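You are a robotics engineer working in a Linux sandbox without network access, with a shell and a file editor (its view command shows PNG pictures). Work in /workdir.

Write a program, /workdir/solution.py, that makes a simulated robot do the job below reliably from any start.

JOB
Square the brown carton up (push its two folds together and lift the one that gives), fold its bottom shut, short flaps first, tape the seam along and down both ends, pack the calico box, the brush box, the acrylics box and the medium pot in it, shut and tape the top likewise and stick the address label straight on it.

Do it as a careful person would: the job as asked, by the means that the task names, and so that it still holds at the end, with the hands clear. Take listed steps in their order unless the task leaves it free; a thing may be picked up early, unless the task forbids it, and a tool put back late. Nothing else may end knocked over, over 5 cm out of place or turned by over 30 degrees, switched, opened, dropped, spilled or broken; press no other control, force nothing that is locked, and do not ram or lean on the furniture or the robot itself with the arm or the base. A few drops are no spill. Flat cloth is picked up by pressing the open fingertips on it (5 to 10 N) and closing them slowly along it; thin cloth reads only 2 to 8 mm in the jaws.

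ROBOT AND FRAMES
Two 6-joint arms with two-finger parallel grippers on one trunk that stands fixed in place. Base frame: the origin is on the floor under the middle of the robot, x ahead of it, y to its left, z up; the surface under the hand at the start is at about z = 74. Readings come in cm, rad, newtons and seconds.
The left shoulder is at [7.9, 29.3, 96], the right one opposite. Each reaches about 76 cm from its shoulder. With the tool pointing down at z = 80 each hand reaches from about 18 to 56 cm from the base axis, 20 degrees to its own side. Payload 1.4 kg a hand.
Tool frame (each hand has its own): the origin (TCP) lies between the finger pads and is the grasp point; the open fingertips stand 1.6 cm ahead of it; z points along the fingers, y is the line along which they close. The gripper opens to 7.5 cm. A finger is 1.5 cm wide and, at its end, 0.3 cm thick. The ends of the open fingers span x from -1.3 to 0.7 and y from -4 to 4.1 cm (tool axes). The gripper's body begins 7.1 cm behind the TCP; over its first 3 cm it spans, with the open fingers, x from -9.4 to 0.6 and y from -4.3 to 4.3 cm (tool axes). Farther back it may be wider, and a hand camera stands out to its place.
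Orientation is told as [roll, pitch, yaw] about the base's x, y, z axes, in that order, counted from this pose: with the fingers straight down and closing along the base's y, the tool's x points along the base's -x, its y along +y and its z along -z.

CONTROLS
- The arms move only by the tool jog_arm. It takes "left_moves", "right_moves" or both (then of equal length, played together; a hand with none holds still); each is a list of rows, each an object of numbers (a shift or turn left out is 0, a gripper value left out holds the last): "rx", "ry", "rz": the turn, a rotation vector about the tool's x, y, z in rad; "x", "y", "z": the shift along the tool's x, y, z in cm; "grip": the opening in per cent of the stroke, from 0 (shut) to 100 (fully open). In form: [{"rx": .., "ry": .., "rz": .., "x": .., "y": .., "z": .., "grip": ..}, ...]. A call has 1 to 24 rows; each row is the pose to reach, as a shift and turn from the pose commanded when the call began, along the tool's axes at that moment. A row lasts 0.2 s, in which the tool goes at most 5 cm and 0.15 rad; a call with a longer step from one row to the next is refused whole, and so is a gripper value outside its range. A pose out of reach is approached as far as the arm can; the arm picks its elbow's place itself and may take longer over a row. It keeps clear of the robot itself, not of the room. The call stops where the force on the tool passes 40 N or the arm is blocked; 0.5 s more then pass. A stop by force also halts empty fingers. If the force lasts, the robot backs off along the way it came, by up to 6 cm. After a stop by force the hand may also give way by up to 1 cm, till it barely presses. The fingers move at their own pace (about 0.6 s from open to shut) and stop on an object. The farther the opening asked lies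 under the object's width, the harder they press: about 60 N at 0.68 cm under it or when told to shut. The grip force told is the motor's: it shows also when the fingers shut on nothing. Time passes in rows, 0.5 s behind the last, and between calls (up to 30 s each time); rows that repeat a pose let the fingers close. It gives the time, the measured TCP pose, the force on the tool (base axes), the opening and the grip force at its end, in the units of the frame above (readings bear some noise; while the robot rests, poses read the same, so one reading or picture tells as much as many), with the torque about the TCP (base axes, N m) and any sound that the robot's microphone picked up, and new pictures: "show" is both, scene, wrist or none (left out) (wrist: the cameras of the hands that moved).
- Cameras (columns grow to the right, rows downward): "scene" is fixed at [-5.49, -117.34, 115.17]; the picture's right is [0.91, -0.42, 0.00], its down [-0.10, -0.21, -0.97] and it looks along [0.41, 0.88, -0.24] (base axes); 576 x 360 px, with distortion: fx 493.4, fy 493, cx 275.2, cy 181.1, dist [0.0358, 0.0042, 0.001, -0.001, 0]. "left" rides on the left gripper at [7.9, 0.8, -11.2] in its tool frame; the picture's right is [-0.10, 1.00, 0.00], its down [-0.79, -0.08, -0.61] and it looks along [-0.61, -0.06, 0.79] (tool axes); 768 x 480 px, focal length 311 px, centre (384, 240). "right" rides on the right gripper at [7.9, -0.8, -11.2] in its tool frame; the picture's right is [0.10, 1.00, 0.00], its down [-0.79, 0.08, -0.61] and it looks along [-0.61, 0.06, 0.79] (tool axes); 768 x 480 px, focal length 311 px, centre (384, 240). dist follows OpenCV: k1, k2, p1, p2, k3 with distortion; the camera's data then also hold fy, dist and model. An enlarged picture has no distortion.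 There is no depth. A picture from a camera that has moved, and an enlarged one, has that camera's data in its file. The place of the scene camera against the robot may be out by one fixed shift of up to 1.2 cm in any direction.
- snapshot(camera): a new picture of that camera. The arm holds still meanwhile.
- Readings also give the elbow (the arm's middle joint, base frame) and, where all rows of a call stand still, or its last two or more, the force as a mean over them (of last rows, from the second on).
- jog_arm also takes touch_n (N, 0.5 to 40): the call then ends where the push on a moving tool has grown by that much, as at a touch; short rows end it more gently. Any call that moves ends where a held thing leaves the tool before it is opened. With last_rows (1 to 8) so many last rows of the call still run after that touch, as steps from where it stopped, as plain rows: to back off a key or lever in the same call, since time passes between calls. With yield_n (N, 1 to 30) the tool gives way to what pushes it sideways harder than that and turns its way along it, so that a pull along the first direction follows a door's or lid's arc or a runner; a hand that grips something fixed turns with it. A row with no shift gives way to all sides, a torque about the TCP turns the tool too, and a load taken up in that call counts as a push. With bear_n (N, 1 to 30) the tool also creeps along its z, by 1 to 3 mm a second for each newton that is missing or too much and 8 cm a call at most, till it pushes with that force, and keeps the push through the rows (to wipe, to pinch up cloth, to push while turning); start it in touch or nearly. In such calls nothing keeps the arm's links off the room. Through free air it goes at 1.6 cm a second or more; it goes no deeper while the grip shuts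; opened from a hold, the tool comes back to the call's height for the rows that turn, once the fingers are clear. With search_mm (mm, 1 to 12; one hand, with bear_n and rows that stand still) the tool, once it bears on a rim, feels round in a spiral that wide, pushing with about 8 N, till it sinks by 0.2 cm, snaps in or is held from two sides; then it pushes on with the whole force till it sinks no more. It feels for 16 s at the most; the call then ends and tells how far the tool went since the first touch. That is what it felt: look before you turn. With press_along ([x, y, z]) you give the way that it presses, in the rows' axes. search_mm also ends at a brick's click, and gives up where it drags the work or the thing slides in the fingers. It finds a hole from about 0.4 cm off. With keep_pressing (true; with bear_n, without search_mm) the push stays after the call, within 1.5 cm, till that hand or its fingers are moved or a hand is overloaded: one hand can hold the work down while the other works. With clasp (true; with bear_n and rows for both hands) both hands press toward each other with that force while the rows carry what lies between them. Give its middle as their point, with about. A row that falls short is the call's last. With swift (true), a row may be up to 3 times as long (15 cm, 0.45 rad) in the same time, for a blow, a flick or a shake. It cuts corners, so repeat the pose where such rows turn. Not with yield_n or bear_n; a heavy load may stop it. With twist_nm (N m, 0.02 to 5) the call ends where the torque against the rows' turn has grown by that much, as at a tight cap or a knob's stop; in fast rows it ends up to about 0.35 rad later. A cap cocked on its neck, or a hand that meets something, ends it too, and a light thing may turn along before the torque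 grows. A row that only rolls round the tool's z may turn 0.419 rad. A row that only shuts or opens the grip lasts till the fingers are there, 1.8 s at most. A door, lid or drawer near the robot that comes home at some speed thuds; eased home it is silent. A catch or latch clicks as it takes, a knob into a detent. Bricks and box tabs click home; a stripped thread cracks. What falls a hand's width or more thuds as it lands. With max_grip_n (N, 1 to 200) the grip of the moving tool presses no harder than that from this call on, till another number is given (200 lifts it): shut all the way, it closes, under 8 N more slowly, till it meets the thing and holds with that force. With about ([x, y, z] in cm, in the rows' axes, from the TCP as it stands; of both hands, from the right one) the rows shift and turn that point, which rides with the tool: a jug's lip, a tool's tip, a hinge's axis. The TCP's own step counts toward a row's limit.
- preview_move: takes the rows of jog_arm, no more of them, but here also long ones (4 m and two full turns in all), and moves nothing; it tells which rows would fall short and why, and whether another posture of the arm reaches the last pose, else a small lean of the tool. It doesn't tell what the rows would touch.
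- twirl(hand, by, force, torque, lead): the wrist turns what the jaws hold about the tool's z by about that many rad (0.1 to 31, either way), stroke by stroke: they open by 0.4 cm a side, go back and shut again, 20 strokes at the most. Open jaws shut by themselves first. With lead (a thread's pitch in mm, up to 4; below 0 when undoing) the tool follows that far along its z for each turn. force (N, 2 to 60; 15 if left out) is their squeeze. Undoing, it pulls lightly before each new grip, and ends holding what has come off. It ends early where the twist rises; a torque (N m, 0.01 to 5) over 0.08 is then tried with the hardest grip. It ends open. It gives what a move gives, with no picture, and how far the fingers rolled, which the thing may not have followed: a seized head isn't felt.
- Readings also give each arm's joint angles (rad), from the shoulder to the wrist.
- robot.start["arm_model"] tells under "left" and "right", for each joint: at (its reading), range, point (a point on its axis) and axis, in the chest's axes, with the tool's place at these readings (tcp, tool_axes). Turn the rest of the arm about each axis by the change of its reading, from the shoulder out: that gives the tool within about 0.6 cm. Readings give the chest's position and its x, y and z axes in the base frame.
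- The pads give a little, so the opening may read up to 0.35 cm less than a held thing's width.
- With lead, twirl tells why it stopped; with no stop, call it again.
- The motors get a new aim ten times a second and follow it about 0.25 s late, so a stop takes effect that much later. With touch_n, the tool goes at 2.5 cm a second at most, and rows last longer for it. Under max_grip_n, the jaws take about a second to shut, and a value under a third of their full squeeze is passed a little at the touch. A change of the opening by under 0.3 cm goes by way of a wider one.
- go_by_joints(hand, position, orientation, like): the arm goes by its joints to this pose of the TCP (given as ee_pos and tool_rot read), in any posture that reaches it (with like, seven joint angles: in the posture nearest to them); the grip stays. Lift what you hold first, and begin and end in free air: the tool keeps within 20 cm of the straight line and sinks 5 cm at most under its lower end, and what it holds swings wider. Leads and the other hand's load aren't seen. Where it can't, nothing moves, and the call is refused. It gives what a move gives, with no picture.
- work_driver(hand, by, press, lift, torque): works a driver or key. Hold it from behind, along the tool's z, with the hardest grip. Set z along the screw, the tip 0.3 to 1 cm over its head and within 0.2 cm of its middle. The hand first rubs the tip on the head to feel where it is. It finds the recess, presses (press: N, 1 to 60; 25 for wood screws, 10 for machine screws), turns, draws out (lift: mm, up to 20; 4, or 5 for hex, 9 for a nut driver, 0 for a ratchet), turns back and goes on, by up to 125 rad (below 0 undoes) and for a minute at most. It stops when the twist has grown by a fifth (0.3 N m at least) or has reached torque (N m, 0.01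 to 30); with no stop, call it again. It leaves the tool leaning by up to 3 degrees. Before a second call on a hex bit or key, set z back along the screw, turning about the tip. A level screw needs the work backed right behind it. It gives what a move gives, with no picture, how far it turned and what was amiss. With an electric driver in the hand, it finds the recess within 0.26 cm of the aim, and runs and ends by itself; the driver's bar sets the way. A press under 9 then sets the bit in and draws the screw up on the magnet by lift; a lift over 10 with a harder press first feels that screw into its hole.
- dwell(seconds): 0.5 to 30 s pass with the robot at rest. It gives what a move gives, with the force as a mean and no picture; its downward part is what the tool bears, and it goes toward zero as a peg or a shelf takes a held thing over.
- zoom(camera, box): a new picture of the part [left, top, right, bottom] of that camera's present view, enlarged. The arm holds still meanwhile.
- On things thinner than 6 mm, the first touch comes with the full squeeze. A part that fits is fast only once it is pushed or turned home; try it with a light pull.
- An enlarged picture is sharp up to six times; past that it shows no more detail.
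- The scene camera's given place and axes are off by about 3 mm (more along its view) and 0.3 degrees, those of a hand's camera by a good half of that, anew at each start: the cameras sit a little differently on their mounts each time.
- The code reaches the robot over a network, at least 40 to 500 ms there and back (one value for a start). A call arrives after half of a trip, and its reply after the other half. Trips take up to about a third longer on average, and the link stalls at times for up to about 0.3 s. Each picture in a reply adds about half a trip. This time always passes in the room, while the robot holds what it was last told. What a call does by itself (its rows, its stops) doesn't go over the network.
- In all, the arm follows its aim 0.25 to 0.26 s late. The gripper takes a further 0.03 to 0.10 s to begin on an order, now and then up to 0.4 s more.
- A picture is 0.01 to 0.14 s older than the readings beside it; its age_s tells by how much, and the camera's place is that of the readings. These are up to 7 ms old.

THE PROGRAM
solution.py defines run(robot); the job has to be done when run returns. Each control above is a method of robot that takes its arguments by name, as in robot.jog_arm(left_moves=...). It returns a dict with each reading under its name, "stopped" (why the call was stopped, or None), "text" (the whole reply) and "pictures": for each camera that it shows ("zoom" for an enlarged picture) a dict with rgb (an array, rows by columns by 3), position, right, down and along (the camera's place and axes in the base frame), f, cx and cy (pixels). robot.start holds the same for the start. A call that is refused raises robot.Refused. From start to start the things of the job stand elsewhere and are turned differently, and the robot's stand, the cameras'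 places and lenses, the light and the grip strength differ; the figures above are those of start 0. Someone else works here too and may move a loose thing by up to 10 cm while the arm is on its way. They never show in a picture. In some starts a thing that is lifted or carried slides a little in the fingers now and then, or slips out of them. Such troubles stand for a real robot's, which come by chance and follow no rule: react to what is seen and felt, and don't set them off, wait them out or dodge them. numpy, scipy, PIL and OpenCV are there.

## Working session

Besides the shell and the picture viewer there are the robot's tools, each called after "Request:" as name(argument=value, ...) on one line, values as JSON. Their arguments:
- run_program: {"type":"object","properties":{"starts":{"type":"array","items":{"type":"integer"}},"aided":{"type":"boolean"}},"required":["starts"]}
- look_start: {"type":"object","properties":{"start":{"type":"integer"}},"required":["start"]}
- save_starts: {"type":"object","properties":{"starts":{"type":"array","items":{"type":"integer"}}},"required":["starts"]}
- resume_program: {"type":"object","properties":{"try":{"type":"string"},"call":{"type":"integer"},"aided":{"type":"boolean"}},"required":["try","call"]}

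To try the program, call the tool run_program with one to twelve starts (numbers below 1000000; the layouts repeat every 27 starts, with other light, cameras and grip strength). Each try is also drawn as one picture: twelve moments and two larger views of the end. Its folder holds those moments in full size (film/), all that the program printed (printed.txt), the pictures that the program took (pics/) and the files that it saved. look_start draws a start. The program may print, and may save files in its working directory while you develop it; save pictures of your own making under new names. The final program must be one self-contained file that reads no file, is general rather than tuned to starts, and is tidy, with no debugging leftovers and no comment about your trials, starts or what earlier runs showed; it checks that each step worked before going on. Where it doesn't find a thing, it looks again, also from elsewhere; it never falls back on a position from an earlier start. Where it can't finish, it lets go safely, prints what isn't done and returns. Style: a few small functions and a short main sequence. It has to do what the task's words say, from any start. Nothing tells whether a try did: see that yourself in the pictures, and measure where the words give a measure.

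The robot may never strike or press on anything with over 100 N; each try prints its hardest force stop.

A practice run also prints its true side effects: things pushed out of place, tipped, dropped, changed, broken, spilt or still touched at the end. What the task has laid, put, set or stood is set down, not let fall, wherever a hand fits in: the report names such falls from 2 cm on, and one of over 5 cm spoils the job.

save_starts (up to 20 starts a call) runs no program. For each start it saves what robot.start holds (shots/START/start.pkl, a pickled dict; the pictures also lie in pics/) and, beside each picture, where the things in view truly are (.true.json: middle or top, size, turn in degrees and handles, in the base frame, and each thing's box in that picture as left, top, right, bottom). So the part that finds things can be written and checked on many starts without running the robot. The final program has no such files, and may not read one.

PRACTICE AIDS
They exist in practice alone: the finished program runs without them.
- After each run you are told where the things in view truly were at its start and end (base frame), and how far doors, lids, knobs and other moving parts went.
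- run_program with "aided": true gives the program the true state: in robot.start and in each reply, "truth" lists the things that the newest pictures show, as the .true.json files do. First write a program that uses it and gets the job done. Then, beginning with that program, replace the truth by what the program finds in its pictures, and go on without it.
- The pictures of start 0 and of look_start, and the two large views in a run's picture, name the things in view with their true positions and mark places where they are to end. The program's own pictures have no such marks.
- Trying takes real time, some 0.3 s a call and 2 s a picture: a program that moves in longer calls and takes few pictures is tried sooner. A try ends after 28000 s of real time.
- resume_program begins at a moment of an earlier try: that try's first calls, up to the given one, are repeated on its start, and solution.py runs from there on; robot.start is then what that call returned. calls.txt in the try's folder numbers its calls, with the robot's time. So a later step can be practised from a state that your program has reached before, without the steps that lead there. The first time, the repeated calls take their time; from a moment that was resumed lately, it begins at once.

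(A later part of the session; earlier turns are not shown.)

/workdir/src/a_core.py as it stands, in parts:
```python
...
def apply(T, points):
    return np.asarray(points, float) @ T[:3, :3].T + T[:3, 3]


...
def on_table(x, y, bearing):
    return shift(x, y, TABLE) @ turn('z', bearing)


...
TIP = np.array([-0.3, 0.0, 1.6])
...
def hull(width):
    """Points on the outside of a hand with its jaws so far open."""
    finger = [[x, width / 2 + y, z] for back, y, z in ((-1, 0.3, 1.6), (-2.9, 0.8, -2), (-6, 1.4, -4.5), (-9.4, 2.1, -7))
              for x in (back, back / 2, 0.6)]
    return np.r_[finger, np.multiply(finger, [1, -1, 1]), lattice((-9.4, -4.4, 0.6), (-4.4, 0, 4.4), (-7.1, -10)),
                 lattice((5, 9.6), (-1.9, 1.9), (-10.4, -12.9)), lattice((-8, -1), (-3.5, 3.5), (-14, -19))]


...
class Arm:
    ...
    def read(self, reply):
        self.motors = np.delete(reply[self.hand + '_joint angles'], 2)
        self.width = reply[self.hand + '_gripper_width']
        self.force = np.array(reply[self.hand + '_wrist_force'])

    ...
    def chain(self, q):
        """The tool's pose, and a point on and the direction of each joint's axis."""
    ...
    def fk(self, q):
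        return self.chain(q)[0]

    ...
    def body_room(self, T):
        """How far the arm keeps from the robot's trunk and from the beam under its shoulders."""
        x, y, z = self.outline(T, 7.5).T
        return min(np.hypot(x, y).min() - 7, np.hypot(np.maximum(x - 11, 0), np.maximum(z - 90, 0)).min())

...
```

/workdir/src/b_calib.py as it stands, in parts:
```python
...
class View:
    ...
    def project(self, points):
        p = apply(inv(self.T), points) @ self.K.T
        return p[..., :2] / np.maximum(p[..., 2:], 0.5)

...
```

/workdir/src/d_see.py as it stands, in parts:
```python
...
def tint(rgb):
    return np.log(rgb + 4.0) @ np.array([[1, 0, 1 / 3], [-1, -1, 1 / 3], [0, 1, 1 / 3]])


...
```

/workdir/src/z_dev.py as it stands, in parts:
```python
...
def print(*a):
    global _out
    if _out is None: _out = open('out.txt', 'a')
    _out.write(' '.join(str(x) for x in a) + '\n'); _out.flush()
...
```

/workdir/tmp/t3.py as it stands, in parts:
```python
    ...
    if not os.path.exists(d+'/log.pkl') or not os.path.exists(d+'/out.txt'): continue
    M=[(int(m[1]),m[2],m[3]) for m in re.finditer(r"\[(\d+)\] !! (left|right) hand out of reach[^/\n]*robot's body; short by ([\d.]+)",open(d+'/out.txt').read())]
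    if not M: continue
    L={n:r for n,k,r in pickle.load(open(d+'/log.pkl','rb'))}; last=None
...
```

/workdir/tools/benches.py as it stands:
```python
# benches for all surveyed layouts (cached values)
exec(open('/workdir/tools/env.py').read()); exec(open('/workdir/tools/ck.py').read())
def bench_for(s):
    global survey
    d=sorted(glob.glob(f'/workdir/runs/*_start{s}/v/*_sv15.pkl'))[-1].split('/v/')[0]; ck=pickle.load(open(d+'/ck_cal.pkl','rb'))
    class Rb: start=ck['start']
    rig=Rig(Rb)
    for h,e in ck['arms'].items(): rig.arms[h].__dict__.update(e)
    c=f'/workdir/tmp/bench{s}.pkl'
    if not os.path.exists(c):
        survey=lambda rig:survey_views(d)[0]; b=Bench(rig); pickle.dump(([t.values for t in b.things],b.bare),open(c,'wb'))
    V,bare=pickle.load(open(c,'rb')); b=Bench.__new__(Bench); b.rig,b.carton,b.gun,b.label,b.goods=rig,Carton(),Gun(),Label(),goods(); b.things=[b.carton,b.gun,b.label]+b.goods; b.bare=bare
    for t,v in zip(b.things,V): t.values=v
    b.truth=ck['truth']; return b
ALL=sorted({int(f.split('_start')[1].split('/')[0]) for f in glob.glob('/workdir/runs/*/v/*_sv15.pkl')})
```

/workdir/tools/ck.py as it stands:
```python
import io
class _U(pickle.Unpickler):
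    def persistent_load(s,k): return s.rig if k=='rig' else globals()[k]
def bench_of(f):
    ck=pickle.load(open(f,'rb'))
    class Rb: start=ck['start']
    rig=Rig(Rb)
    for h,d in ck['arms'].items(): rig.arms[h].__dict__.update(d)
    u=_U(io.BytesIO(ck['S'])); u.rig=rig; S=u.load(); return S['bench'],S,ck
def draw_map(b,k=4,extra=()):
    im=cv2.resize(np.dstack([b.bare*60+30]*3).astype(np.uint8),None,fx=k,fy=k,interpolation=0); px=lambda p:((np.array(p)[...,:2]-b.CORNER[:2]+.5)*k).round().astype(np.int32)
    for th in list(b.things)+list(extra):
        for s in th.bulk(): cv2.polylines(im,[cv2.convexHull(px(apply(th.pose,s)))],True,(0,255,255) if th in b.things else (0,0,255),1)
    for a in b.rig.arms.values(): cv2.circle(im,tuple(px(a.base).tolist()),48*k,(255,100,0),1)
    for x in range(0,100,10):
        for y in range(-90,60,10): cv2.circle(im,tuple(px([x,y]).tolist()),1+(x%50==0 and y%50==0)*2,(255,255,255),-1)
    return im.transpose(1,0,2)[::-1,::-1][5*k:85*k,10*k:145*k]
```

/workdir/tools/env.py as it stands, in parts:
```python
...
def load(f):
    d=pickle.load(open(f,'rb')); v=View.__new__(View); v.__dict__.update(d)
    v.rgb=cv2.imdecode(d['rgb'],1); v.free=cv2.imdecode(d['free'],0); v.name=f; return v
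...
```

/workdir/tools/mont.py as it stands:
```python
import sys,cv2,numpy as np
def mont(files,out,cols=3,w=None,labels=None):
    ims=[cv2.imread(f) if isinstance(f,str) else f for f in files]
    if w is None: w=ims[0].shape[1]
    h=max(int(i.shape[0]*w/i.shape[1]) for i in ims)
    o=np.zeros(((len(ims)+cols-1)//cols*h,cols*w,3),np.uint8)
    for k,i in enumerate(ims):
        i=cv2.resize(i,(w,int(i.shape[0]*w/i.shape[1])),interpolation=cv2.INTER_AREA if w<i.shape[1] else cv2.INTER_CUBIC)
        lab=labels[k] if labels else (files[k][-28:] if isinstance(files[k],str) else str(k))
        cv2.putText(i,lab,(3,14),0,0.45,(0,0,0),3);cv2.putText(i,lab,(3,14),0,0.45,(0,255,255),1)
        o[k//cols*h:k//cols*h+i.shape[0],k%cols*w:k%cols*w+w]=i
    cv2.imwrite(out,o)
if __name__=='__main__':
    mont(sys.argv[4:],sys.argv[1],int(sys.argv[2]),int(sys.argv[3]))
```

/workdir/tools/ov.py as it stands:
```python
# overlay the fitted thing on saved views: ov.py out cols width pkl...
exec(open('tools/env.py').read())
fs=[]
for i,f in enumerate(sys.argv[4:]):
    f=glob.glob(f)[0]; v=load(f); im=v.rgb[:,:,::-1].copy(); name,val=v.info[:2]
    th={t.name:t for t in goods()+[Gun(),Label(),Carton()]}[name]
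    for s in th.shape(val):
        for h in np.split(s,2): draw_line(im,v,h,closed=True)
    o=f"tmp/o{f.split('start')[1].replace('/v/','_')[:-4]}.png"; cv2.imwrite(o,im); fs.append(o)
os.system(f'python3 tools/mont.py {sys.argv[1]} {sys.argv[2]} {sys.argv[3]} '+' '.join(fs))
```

View /workdir/tmp/a.png

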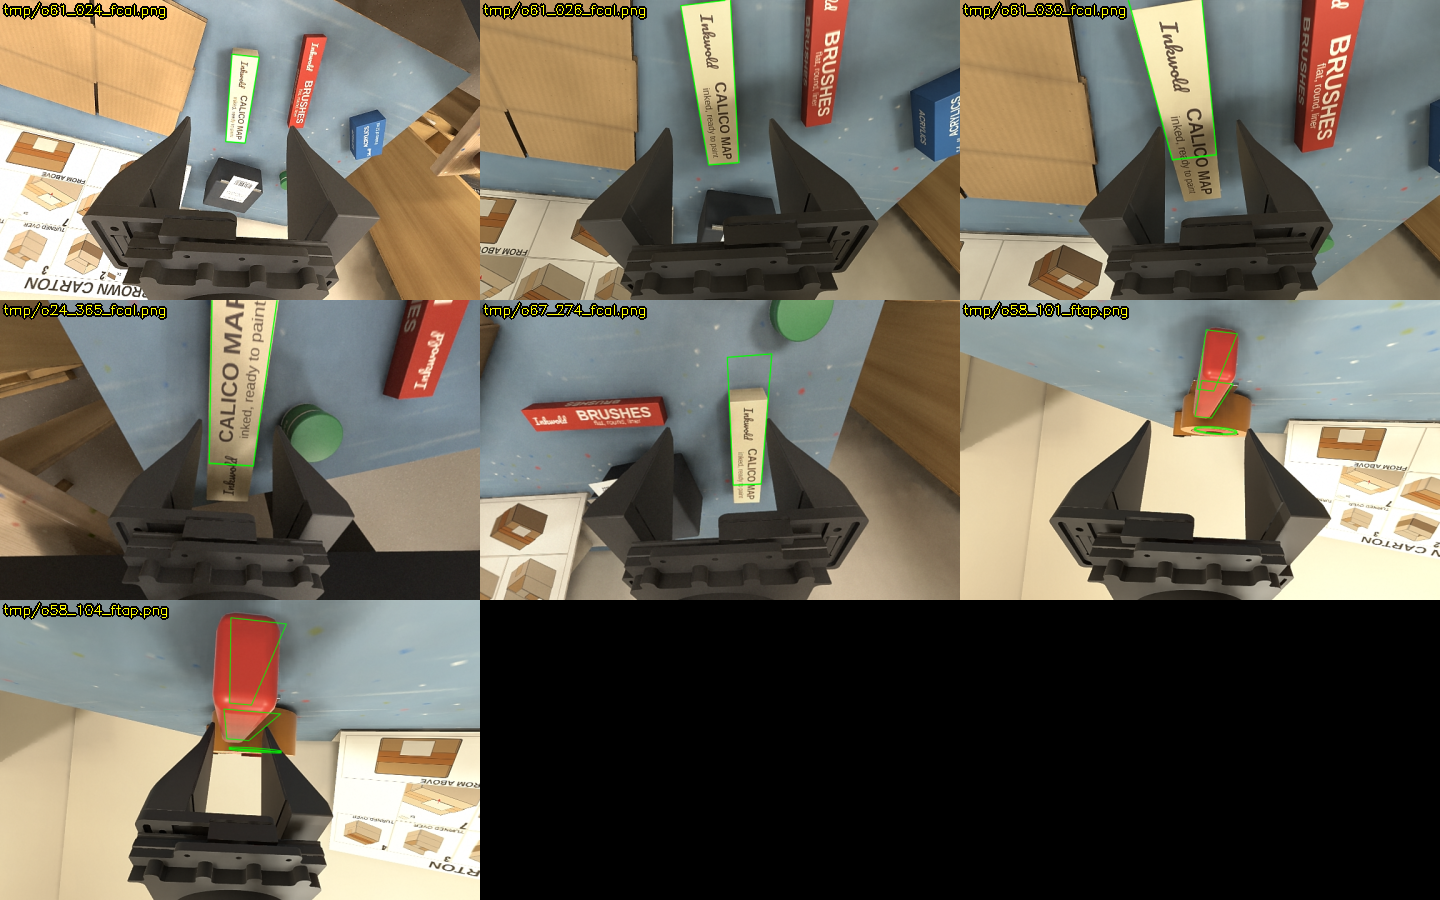

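```bash
cd /workdir && for s in 10 43; do echo "# $s"; grep "find tape" runs/110_start$s/out.txt | head -1; awk '/checkpoint label/{f=1} f' runs/110_start$s/out.txt | grep "find tape" | head -7; done; echo; sed -n 5,22p runs/110_start63/out.txt | grep -v "!!" | cut -c1-120;  grep -E "^\[(17[0-9]|19[0-9]|3[0-9][0-9])\] (find car|pinch|clasp|down)" runs/110_start63/out.txt | cut -c1-140;  echo; grep -E "^\[(2[4-9][0-9]|3[0-3][0-9])\] (find car|pinch|clasp|down|drag)|strip" runs/110_start24/out.txt | cut -c1-120
```

```text
# 10
[130] find tape g  s0.86 70.1,-60.8,30.8  err -.8,.1,-.2 
[644] find tape g  s0.86 56.7,-47.8,46.9  err -.9,.1,-.1 
[647] find tape g  s0.94 56.4,-48.9,45.1  err -1.2,-1.0,-1.9 
[651] find tape g  s0.44 57.0,-48.2,45.8  err -.6,-.3,-1.2 
[661] find tape g  s0.89 70.3,-57.6,-11.8  err -.6,-.3,.2 
[667] find tape g  s0.85 70.4,-58.1,-9.3  err -.5,-.6,.7 
# 43
[62] find tape g  s0.90 64.4,-52.3,10.4  err .3,-.3,.4 
[499] find tape g  s0.87 57.5,-50.6,38.3  err -.1,-.8,.3 
[502] find tape g  s0.93 57.9,-49.4,36.9  err .3,.4,-1.1 
[506] find tape g  s0.73 60.9,-46.1,47.1  err 2.5,2.2,-1.9 
[516] find tape g  s0.87 58.4,-48.8,52.2  err .0,-.6,.2 
[526] find tape g  s0.86 58.4,-48.8,52.4  err 0,-.6,.4 
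[536] find tape g  s0.86 58.4,-48.8,52.2  err 0,-.6,.2 
[546] find tape g  s0.86 58.4,-48.8,52.3  err .0,-.6,.3 

   at [25] make_room>set_aside>carry>take
[33] find carton  s0.71 54.8,-26.5,-81.0,5.0  err -.2,-.4,-.1,3.0 
[35] find calico  s0.94 45.7,1.8,11.2  err .1,.4,.2 
[37] find calico  s0.92 44.9,1.5,11.3  err -.7,.1,.3 
[41] find calico  s0.80 45.7,1.7,11.6  err .1,.3,.6 
[49] find calico  s0.94 36.6,13.8,24.8  err .1,-.5,-1.2 
== checkpoint room at call 49, 116 s, real 156
[51] find carton  s0.95 55.1,-25.9,-79.9,4.2  err .1,.2,.9,2.2 
[57] find carton  s0.94 47.3,-21.5,-80.6,3.4  err -.2,.1,.5,1.4 
[61] 45 l d.5,-.5,-.2 F5,1,-11 r d-.9,0,1.0 F-8,1,-8 | C-2.9,.4 y-1 W49
[65] find carton  s0.95 47.1,-19.7,-81.1,34.9  err -.3,.2,.3,1.5 
[174] find carton  s0.88 47.4,-13.5,-41.4,92.5 88,-1,81,26 err -.1,-.3,.5,.2 92 F 88 -1 78 24
[177] pinch 0.29 l d.2,0,-.1 F-4,1,1 | C-.1,.6 y-0 W92 F 88 -1 78 25
[193] pinch 0.29 l d.1,-.2,.1 F-2,1,1 | C-.3,.4 y0 W92 F 88 -1 82 34
[315] find carton  s0.86 46.6,-15.1,-39.2,90.0 89,85,100,87 err .2,0,-.1,-.2 90 F 90 90 90 90
[325] clasp l d.3,.4,.5 F5,-1,1 r d-.2,-.3,.0 F-5,1,-0 | C-.1,0 y-0 
[327] down l d.0,-.1,.0 F8,-1,-1 r d-.2,-.5,.1 F-5,1,-1 | C-.2,.2 y-2 t178  W90
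[331] find carton  s0.95 45.5,-14.6,-42.8,89.4  err -.3,.2,.7,-.8 
[336] clasp l d.5,.5,.5 F5,-1,0 r d.1,-1.0,-.2 F-6,2,-1 | C.0,.1 y-0 t180  
[338] down l d.2,.4,.7 F9,-2,-2 r d-.3,0,1.2 F-6,0,-3 | C-.1,-1.6 y1 t4  W90 F 0 0 1 ?
[342] find carton  s0.82 47.6,-15.2,-41.0,90.6 9,-1,3,-3 err 1.5,2.3,1.1,.4 90 F ? ? 1 0
[378] find carton FAILED s0.45 47.6,-15.2,-41.0,90.6 9,-1,3,-3 err 1.5,2.3,1.1,.4 90 F 0 ? ? 0
[380] find carton FAILED s0.51 47.6,-15.2,-41.0,90.6 9,-1,3,-3 err 1.5,2.3,1.1,.4 90 F 0 ? ? 0
[382] find carton FAILED s0.38 47.6,-15.2,-41.0,90.6 9,-1,3,-3 err 1.5,2.3,1.1,.4 90 F 0 ? ? 0

[240] down l d-.2,-.2,.1 F8,-1,-0 r d-.5,-.3,.2 F-6,1,-1 | C-.3,-.3 y-3 t180  W92
[244] find carton  s0.94 45.2,-14.8,-44.3,87.1  err 0,.2,1.1,-4.7 
[249] clasp l d.3,.1,.2 F5,-0,1 r d.0,.1,.1 F-7,-1,0 | C.1,-.2 y-1 t180  
[251] down l d.4,.3,2.2 F12,-3,-4 r d.1,.7,2.3 F-7,0,-4 | C.3,-1.5 y4 t45  W92 F -0 1 1 ?
[255] find carton  s0.76 44.7,-19.3,-42.8,84.7 -0,-13,2,-3 err 2.5,3.2,-3.2,-7.1 92
strip False 2,1,1,2,2,2,2,3,3
[262] clasp l d.3,-.4,.3 F5,1,2 r d-.4,-.6,-.2 F-6,1,-0 | C.0,-4.2 y5 W92
[263] down l d.3,-1.3,.3 F6,1,1 r d-.6,-.1,-.1 F-6,-0,-1 | C.1,-4.4 y8 
[267] find carton  s0.84 47.6,-16.1,-36.1,84.9  err 3.2,3.5,-1.1,-6.9 
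[272] clasp l d.0,.3,.1 F7,-0,-0 r d-.2,.0,-.1 F-6,-0,1 | C-.3,-4.8 y1 
[274] down l d.3,-.2,1.0 F8,-0,-1 r d-.1,.3,1.9 F-6,1,-3 | C-.2,-3.9 y-1 t47  W92 F 1 1 1 ?
[278] find carton  s0.90 42.4,-20.4,-45.4,81.7 -1,-27,4,-3 err 2.2,3.0,-1.0,-10.1 92
strip False 11,5,1,3,2,3,3,3,3
[285] clasp l d.5,-.3,.5 F6,0,1 r d-.2,.1,.1 F-6,-1,0 | C.0,-4.1 y3 W92
[286] down l d.3,-1.3,.5 F7,1,-0 r d-.5,.1,.2 F-6,-0,-1 | C-.1,-4.5 y5 
[290] find carton  s0.84 47.2,-16.1,-38.5,84.5  err 3.1,3.5,-.6,-7.3 
[295] clasp l d.1,.2,.1 F7,-0,-0 r d-.2,-.5,-.3 F-7,0,1 | C-.2,-4.6 y1 
[297] down l d.1,0,.4 F7,0,1 r d-.2,-.3,.5 F-6,1,0 | C-.2,-3.2 y-2 t16  W92 F 1 1 2 ?
[301] find carton  s0.79 50.5,-11.2,-43.4,85.0 -3,-4,7,2  92
strip False 27,30,36,40,41,42,44,43,48
[308] clasp l d.4,-.3,.2 F6,-0,0 r d-.3,0,-.1 F-6,1,-0 | C.1,-7.5 y1 W92
[310] down l d.3,-.1,.7 F7,-0,0 r d-.4,-.4,-.2 F-5,1,-0 | C.1,-.3 y-2 W92 F 5 1 4 0
[314] find carton  s0.79 49.0,-12.6,-42.3,84.7 -8,-16,17,10 err 2.1,3.9,1.1,-7.1 92
strip False 1,2,2,2,1,2,2,1,3
[321] clasp l d.3,.2,.2 F5,-1,0 r d-.4,-1.1,-1.3 F-6,1,1 | C-.1,-4.4 y-2 W92
[323] down l d-.1,.5,-.6 F7,-1,1 r d-.6,-1.3,-1.0 F-6,1,1 | C-.1,4.7 y-3 t178  W92 F 4 ? 3 0
[327] find carton  s0.88 49.8,-12.6,-44.1,85.8 4,-3,16,2 err -.6,.2,.2,-6.0 92
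strip False 22,7,4,1,1,2,3,3,5
[337] find carton  s0.87 50.1,-13.1,-44.0,88.2   
```

```bash
cd /workdir && for d in runs/110_start{10,33,43,67,68,74}; do awk -v d=${d:14} '/checkpoint bottom/{f=1} /checkpoint over/{f=0} f&&/clasp l|down l/{n++; if(n<=6) print d, $0}' $d/out.txt | sed -E 's/ W[0-9?].*//; s/ F[-0-9,]*//g; s/\[[0-9]*\] //' | paste - - ; done | cut -c1-150
```

```text
10 clasp l d-.1,.4,.1 r d.3,-.7,.0 | C-.3,.4 y-0	10 down l d-.2,.2,-.1 r d-.3,-.5,.3 | C-.4,-2.4 y2 t104 
33 clasp l d.4,.2,.4 r d.4,-.3,.6 | C.2,.2 y-0	33 down l d.1,-.2,.7 r d0,.4,.7 | C0,-.5 y2 t179 
33 clasp l d.3,.1,.3 r d-.1,-.3,0 | C-.1,0 y1 t180  	33 down l d.1,-.7,.3 r d-.4,-.5,-.1 | C-.4,-.4 y4 t180  
33 clasp l d.3,.2,.3 r d.1,-.6,-.6 | C.1,.2 y0 t180  	33 down l d-.1,.1,.2 r d-.2,-.1,.4 | C-.3,.5 y-0
43 clasp l d.0,.1,.1 r d-.1,-.4,0 | C-.2,-.2 y-1	43 down l d-.3,-.3,.2 r d-.5,0,.3 | C-.6,0 y1 t180 
43 clasp l d.2,-.6,.5 r d-.4,-.8,-.9 | C-.5,-.4 y2 t180  	43 down l d-.1,-1.2,.5 r d-.5,-.7,-.9 | C-.8,-.6 y4 t180  
43 clasp l d-.1,.1,.4 r d-.1,-.1,-.4 | C-.3,-.3 y-0 t180  	43 down l d-.3,-.2,-.1 r d-.4,-.4,-.3 | C-.6,.4 y2
67 clasp l d.0,0,.1 r d0,-.6,-.8 | C-.3,0 y-0	67 down l d0,0,.1 r d-.1,-.5,-.2 | C-.3,.3 y1 t180 
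67 clasp l d.3,-.8,.5 r d-.1,-.1,-.1 | C-.1,-.6 y1 t180  	67 down l d.0,-1.7,.5 r d-.6,-.2,-.8 | C-.6,-1.1 y4 t180  
67 clasp l d.3,-.3,.3 r d.1,-.6,.1 | C.0,-.3 y-0 t180  	67 down l d.2,-.7,1.3 r d.1,-.7,.3 | C.0,-1.5 y4
68 clasp l d.1,.2,.3 r d-.1,-.4,.3 | C.1,.1 y1 	68 down l d-.3,.1,.2 r d0,-.2,.5 | C-.1,-2.6 y1 t112 
74 clasp l d.3,.1,.3 r d.2,0,.0 | C.1,.0 y1 	74 down l d-.1,-.1,.1 r d-.2,-.5,.2 | C-.4,-.3 y-0 t178 
74 clasp l d.3,-.5,.5 r d.0,-.1,.2 | C-.1,-.2 y2 t180  	74 down l d.1,-1.2,.5 r d-.2,-.2,.1 | C-.5,-.5 y4 t180  
74 clasp l d.3,.2,.4 r d.3,.4,-.1 | C.0,-.2 y0 t180  	74 down l d-.1,.2,.0 r d-.3,.1,-.6 | C-.5,.6 y1 t89 
```

```bash
cd /workdir && for s in 33 67 74; do echo "# $s"; grep "find tape" runs/110_start$s/out.txt | head -2;  grep "find tape" runs/110_start$s/out.txt | tail -2; done | cut -c1-70; cat > tmp/t.py <<'P'
exec(open('tools/benches.py').read())
def show(s,ns,h):
    b=bench_for(s); a=b.rig.arms[h]
    L=pickle.load(open(f'/workdir/runs/110_start{s}/log.pkl','rb'))
    for n,k,r in L:
        if n in ns and h+'_ee_pos' in r:
            q=np.delete(r[h+'_joint angles'],2); T=a.fk(q+a.offset); g=[(t['centre'],t['yaw']) for t in r.get('truth',[]) if 'gun' in t['name']]
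            print(s,n,q,apply(T,TIP),r[h+'_wrist_force'],r[h+'_gripper_width'],f'{a.body_room(T):.1f}',g if h=='right' else '')
show(10,(57,58,78,79),'left'); show(10,range(662,666),'right'); show(63,(54,68,100,178,179),'left'); show(68,(233,274,354),'right'); show(74,(474,),'left')
P
python3 tmp/t.py; grep -E "^\[(17[89]|47[2-8])\]" runs/110_start{63,74}/out.txt | grep -v find | cut -c14-160
```

```text
# 33
[97] find tape g  s0.88 71.4,-55.3,16.8  err -.9,.2,-1.2 
[101] find tape g  s0.88 71.2,-54.7,-11.7  err -1.0,.1,-.7 
[586] find tape g  s0.88 71.2,-53.5,-4.2  err -.4,-.1,-.2 
[592] find tape g  s0.89 71.6,-55.9,12.8  err -.4,-.2,-.2 
# 67
[81] find tape g  s0.89 63.1,-60.3,30.6  err .3,.1,1.6 
[85] find tape g  s0.89 61.4,-58.1,-4.4  err -.1,-.2,-.4 
[587] find tape g  s0.91 63.3,-58.7,-0.9  err .1,-.4,.1 
[593] find tape g  s0.89 64.5,-61.6,24.9  err .1,-.4,.9 
# 74
[97] find tape g  s0.88 64.8,-59.5,25.4  err -.2,0,-.6 
[101] find tape g  s0.91 64.0,-58.7,-3.9  err -.5,-.3,-1.9 
[617] find tape g  s0.92 65.1,-57.3,-2.4  err -.2,-.6,-.4 
[623] find tape g  s0.88 65.9,-60.0,21.5  err -.3,-.4,.5 
10 57 [0.77 1.03 1.11 0.6  1.65 1.04] [45.2  -9.99 76.31] [-0.3, 0.1, 0.8] 0.0 17.1 
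10 58 [0.78 1.09 1.08 0.52 1.62 1.05] [ 45.75 -12.34  74.93] [0.7, -0.1, 0.7] 0.0 17.1 
10 78 [0.72 0.71 1.74 0.3  1.67 1.08] [40.43 -1.92 75.84] [0.2, 0.1, 2.0] 0.0 15.5 
10 79 [0.72 0.74 1.76 0.26 1.66 1.08] [40.2  -1.97 74.44] [-0.4, 0.6, 2.3] 0.0 15.4 
10 662 [-0.41  0.67  1.36  0.46  1.44 -0.65] [ 57.17 -52.72  89.24] [2.0, -1.4, -0.1] 3.67 25.0 [([70.9, -57.3, 76.9], -12.0)]
10 663 [-0.3   0.74  1.67 -0.01  1.61 -1.44] [ 59.02 -51.75  82.31] [-0.4, -0.2, 1.0] 0.0 24.2 [([70.9, -57.3, 76.9], -12.0)]
10 664 [-0.52  0.99  1.21  0.22  1.59 -1.45] [ 59.02 -65.62  81.9 ] [0.4, -0.1, -1.5] 0.0 21.2 [([70.9, -57.5, 76.9], -10.0)]
10 665 [-0.66  0.87  1.07  0.58  1.16  0.59] [ 56.97 -58.57  88.58] [3.7, -2.5, -1.4] 4.3 21.6 [([70.9, -57.5, 76.9], -10.0)]
63 54 [0.76 0.73 1.75 0.12 1.64 1.  ] [42.07 -4.34 74.44] [0.6, 0.8, 1.3] 0.0 16.9 
63 68 [ 1.25  0.84  1.8  -0.33  2.09 -0.57] [ 35.73 -13.85  74.59] [-1.5, 0.4, 8.8] 0.0 7.8 
63 100 [ 1.24  0.84  1.81 -0.36  2.1  -0.58] [ 36.18 -14.12  75.19] [-0.6, 0.9, 3.5] 0.0 7.9 
63 178 [ 0.79  0.55  2.4  -1.45  1.35  1.33] [ 39.22 -11.2   92.21] [0.7, -0.3, 6.2] 0.3 12.5 
63 179 [ 0.95  0.23  2.29 -0.85  1.59  0.69] [ 37.24 -13.2   95.57] [-0.4, 0.5, -0.8] 0.3 11.1 
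68 233 [ 1.22  0.87  1.16  1.1   1.56 -0.51] [22.76 10.1  81.51] [0.5, -0.4, 1.4] 5.59 4.8 []
68 274 [ 1.21  0.87  1.2   1.08  1.59 -0.52] [23.33  9.47 80.97] [-0.3, 0.2, 1.2] 5.59 5.1 []
68 354 [ 1.22  0.94  1.18  1.01  1.57 -0.5 ] [23.13 10.7  78.18] [0.1, 0.5, -0.1] 6.78 5.0 []
74 474 [ 1.1   0.89  2.09 -1.36  2.24 -1.21] [43.53 -9.49 85.45] [0.1, 0.7, 1.6] 0.31 7.2 
t63/out.txt:[178] 77 l d.2,.6,-.1 F0,-1,-4 r d-.1,-.2,.1 F0,0,-1 | C.1,2.5 y1 W92 F 89 -1 88 76
t74/out.txt:[473] first l d.2,-.1,.0 F-3,-0,-4 r d.1,1.6,-.3 F0,-2,-7 | C-.1,.5 y0 W90 F 90 2 90 90
t74/out.txt:[477] 77 l d.0,0,.1 F2,1,-1 r d.1,1.6,-.4 F0,-2,-7 | C-.1,.4 y0 W90 F 90 75 90 90
```

```bash
cd /workdir && cat > tmp/t.py <<'P'
exec(open('tools/benches.py').read())
b=bench_for(63)
for a in b.rig.arms.values(): a.drift=np.zeros(3)
seen=[]
for d in sorted(glob.glob('runs/1[01]*_start*')+glob.glob('runs/0[89]*_start*')):
    try: txt=open(d+'/out.txt').read(); L={n:r for n,k,r in pickle.load(open(d+'/log.pkl','rb'))}
    except Exception: continue
    for m in re.finditer(r"\[(\d+)\] !! (left|right) hand out of reach[^/\n]*robot's body; short by ([\d.]+)",txt):
        a=b.rig.arms[m[2]]; q=np.delete(L[int(m[1])][m[2]+'_joint angles'],2)
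        if any(np.abs(q-p).max()<.25 for p in seen): continue
        seen.append(q); T,P,A=a.chain(q); H=apply(T,hull(7.5)); h=H[H[:,0].argmin()]
        print(d[5:].replace('_start','.'),m[1],m[2][0],m[3],q,'el',P[2].round(),'j4',P[3].round(),'j5',P[4].round(),'mot',(P[4]-6.5*a.side*A[4]).round(),'hand',h.round())
P
python3 tmp/t.py | sed 's/\. / /g; s/\.\]/]/g; s/  */ /g'
```

```text
092.1 417 l 0.4 [ 1.02 0.88 2.25 -1.44 2.01 -1.2 ] el [ 18 11 113] j4 [21 6 88] j5 [25 -1 88] mot [25 -1 94] hand [20 -3 86]
092.10 264 l 2.4 [ 1.34 0.54 2.03 -0.21 2.55 -0.15] el [ 10 15 119] j4 [ 14 -3 101] j5 [15 -8 96] mot [ 16 -13 101] hand [11 -7 92]
093.31 396 l 0.6 [ 1.12 0.82 2.19 -1.27 2.32 -1.18] el [ 15 11 114] j4 [19 3 91] j5 [22 -4 89] mot [23 -5 96] hand [18 -7 87]
103.12 413 l 0.7 [ 0.93 0.48 2.56 -1.28 1.55 0.82] el [ 15 19 119] j4 [19 12 96] j5 [24 6 94] mot [ 25 5 101] hand [16 -2 86]
108.10 379 l 0.4 [-1.64 -0.13 2.4 1.52 1.09 -0.9 ] el [ 6 29 122] j4 [ 5 51 111] j5 [ 5 47 105] mot [ 5 52 101] hand [ -3 35 102]
108.24 30 r 0.6 [1.28 1.09 0.86 1.09 1.94 1.32] el [ 13 -6 108] j4 [ 21 18 105] j5 [21 19 97] mot [23 25 98] hand [ 9 18 89]
108.25 254 r 0.9 [ 1.24 0.33 1.95 0.73 1.76 -0.65] el [ 9 -20 121] j4 [ 17 1 110] j5 [ 17 2 102] mot [ 19 8 103] hand [ 12 5 104]
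109.24 252 l 3.4 [1.38 0.6 1.78 0.04 2.46 0.01] el [ 9 13 118] j4 [ 13 -8 104] j5 [ 14 -12 99] mot [ 15 -17 103] hand [ 10 -11 96]
110.63 68 l 0.5 [ 1.25 0.84 1.8 -0.33 2.09 -0.57] el [ 13 9 114] j4 [18 -7 95] j5 [ 20 -12 90] mot [ 21 -16 95] hand [ 15 -15 91]
110.68 233 r 0.4 [ 1.22 0.87 1.16 1.1 1.56 -0.51] el [ 14 -9 113] j4 [ 22 14 107] j5 [ 22 14 100] mot [ 24 20 100] hand [16 18 90]
```

```bash
cd /workdir && cat > tools/body2.py <<'P'
exec(open('tools/benches.py').read())
b=bench_for(63)
for a in b.rig.arms.values(): a.drift=np.zeros(3); a.offset=np.zeros(6)
def rooms(a,q):
    T,P,A=a.chain(q); f=lambda p:min(np.hypot(p[:,0],p[:,1]).min()-7,np.hypot(np.maximum(p[:,0]-11,0),np.maximum(p[:,2]-90,0)).min())
    return f(apply(T,hull(7.5))),f(np.r_[np.linspace(P[2],P[3],5),P[4:5]])
bad=[];good=[]
for d in sorted(glob.glob('runs/1[01]*_start*')+glob.glob('runs/09*_start*')):
    try: txt=open(d+'/out.txt').read(); L={n:r for n,k,r in pickle.load(open(d+'/log.pkl','rb')) if k=='jog_arm'}
    except Exception: continue
    ref={(int(m[1]),m[2]) for m in re.finditer(r"\[(\d+)\] !! (left|right) hand out of reach[^/\n]*robot's body; short by ([\d.]+)",txt)}
    for n,r in L.items():
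        for h,a in b.rig.arms.items():
            q=np.delete(r[h+'_joint angles'],2)
            if q[0]<.8: continue
            (bad if (n,h) in ref else good).append((*rooms(a,q),d[5:].replace('_start','.')+h[0]+str(n)))
S=set()
for x in bad:
    k=(round(x[0]*2),round(x[1]*2),x[2][:6])
    if k not in S and (x[0]<7 or x[1]<11): print(f'bad {x[0]:.1f} {x[1]:.1f} {x[2]}',end='; ')
    S.add(k)
for i in (0,1):
    print(); S=set()
    for x in sorted(good,key=lambda x:x[i]):
        if x[2][:6] not in S and len(S)<12: print(f'{x[0]:.1f} {x[1]:.1f} {x[2]}',end='; '); S.add(x[2][:6])
P
python3 tools/body2.py
```

```text
bad 9.2 10.0 092.1l417; bad 9.3 10.0 092.1l419; bad 2.4 5.8 092.10l264; bad 1.9 5.8 092.10l273; bad 0.1 4.7 092.10l279; bad 0.1 4.8 092.10l283; bad 7.5 8.3 093.31l396; bad 7.4 8.2 093.31l402; bad 4.6 10.1 103.12l413; bad 8.3 9.1 103.12l428; bad 8.2 9.1 103.12l430; bad 8.3 9.0 103.24l456; bad 0.0 7.5 108.24r30; bad 7.7 8.6 108.24l502; bad 2.0 8.5 108.25r254; bad 1.7 8.6 108.25r270; bad 1.8 8.8 108.25r325; bad 2.3 8.8 108.25r364; bad 3.2 4.6 109.24l252; bad 3.3 4.6 109.24l258; bad 2.6 4.2 109.24l291; bad 2.8 4.2 109.24l339; bad 2.3 4.4 109.33l239; bad 3.4 4.7 109.33l278; bad 3.4 4.8 109.33l281; bad 3.2 4.5 109.33l317; bad 4.3 8.3 110.63l68; bad 4.2 8.2 110.63l75; bad 4.6 9.2 110.68r233; bad 4.9 9.3 110.68r274; bad 4.8 9.2 110.68r311; bad 8.9 9.7 110.74l474; 
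-3.0 2.3 109.49r428; -2.7 2.4 090.10l157; -2.2 3.1 103.12l120; -2.0 3.5 108.25r192; -2.0 3.6 109.24r218; -1.9 3.6 093.31r456; -1.8 3.8 108.24r237; -1.5 4.0 109.25r208; -1.1 4.2 103.24r242; -1.0 4.6 110.24r209; -1.0 4.6 110.67r189; -0.9 4.1 110.68r184; 
-2.5 2.1 109.49r153; 0.0 2.3 109.33l270; -2.7 2.4 090.10l157; 0.0 2.5 109.24l322; -2.2 3.1 103.12l120; -2.0 3.5 108.25r192; -1.9 3.6 093.31r456; -1.8 3.8 108.24r237; 0.2 3.9 109.32r189; -1.5 4.0 109.25r208; -0.9 4.1 110.68r184; -1.1 4.2 103.24r242; 
```

```bash
cd /workdir && grep -E "\[(179|195)\] !!" runs/110_start63/out.txt; grep -E "^\[(19[0-4]|20[0-9]|21[0-6])\] [f7p]" runs/110_start63/out.txt | cut -c1-130; python3 - <<'P'
exec(open('tools/env.py').read())
for f,pts in (('110_start61/v/030_fcal',[(-6.3,1.6),(0,1.6),(7.6,-1.3)]),('110_start24/v/365_fcal',[(-7.5,1.5),(-3,1.6),(3,1.6)]),('110_start68/v/243_fcal',[(-7.5,1.5),(0,1.6),(7.6,1.3)])):
    v=load(f'runs/{f}.pkl'); t=v.truth['calico box']; T=on_table(*t['centre'][:2],t['yaw'])
    for p in pts:
        u=v.project(apply(T,[p[0],0,3.6])).astype(int)
        if 8<u[0]<760 and 8<u[1]<472:
            P=v.rgb[u[1]-6:u[1]+7,u[0]-6:u[0]+7].reshape(-1,3); c=np.percentile(P,80,axis=0); print(f[9:11],(tint(c)-tint(v.grey)),end=' ')
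    print()
P
python3 tools/ov.py tmp/a.png 3 420 runs/110_start33/v/524_fadd.pkl runs/110_start74/v/563_fadd.pkl runs/110_start33/v/400_fmed.pkl
```

```text
   [179] !! stopped in row 10 (left hand): blocked
   [195] !! stopped in row 10 (left hand): blocked
[193] pinch 0.29 l d.1,-.2,.1 F-2,1,1 | C-.3,.4 y0 W92 F 88 -1 82 34
[194] 77 l d-.2,-.3,.1 F-2,1,-4 r d-.2,.1,.1 F1,0,-1 | C-.1,1.0 y0 W92 F 89 -0 88 77
[203] find carton  s0.87 45.9,-14.7,-40.7,91.4 86,-0,85,37 err .0,-.4,.1,.1 91 F 87 -0 83 35
[205] find tape g  s0.86 57.4,-48.5,42.6  err -.1,0,-.4 
[208] pinch 0.3 l d-.2,-.2,.2 F3,0,-1 | C-.3,.2 y0 W91 F 87 -0 83 35
[211] first l d-.1,-.4,.1 F1,1,-5 r d0,1.3,.1 F0,-1,-7 | C-.2,.4 y0 W92 F 90 0 90 90
[212] 77 l d.2,-.6,.2 F1,1,-1 r d0,.9,.1 F0,-1,-7 | C.1,.1 y0 W90 F 90 77 90 90
61 [-0.01 -0.07  1.1 ] 61 [ 0.05 -0.13  0.47] 61 [ 0.04 -0.18  0.57] 
24 [ 0.07 -0.18  0.41] 24 [ 0.01 -0.09  1.19] 24 [ 0.02 -0.06  1.34] 
68 [ 0.02 -0.13  1.17] 68 [ 0.02 -0.14  1.01] 68 [ 0.03 -0.17  0.83] 
```

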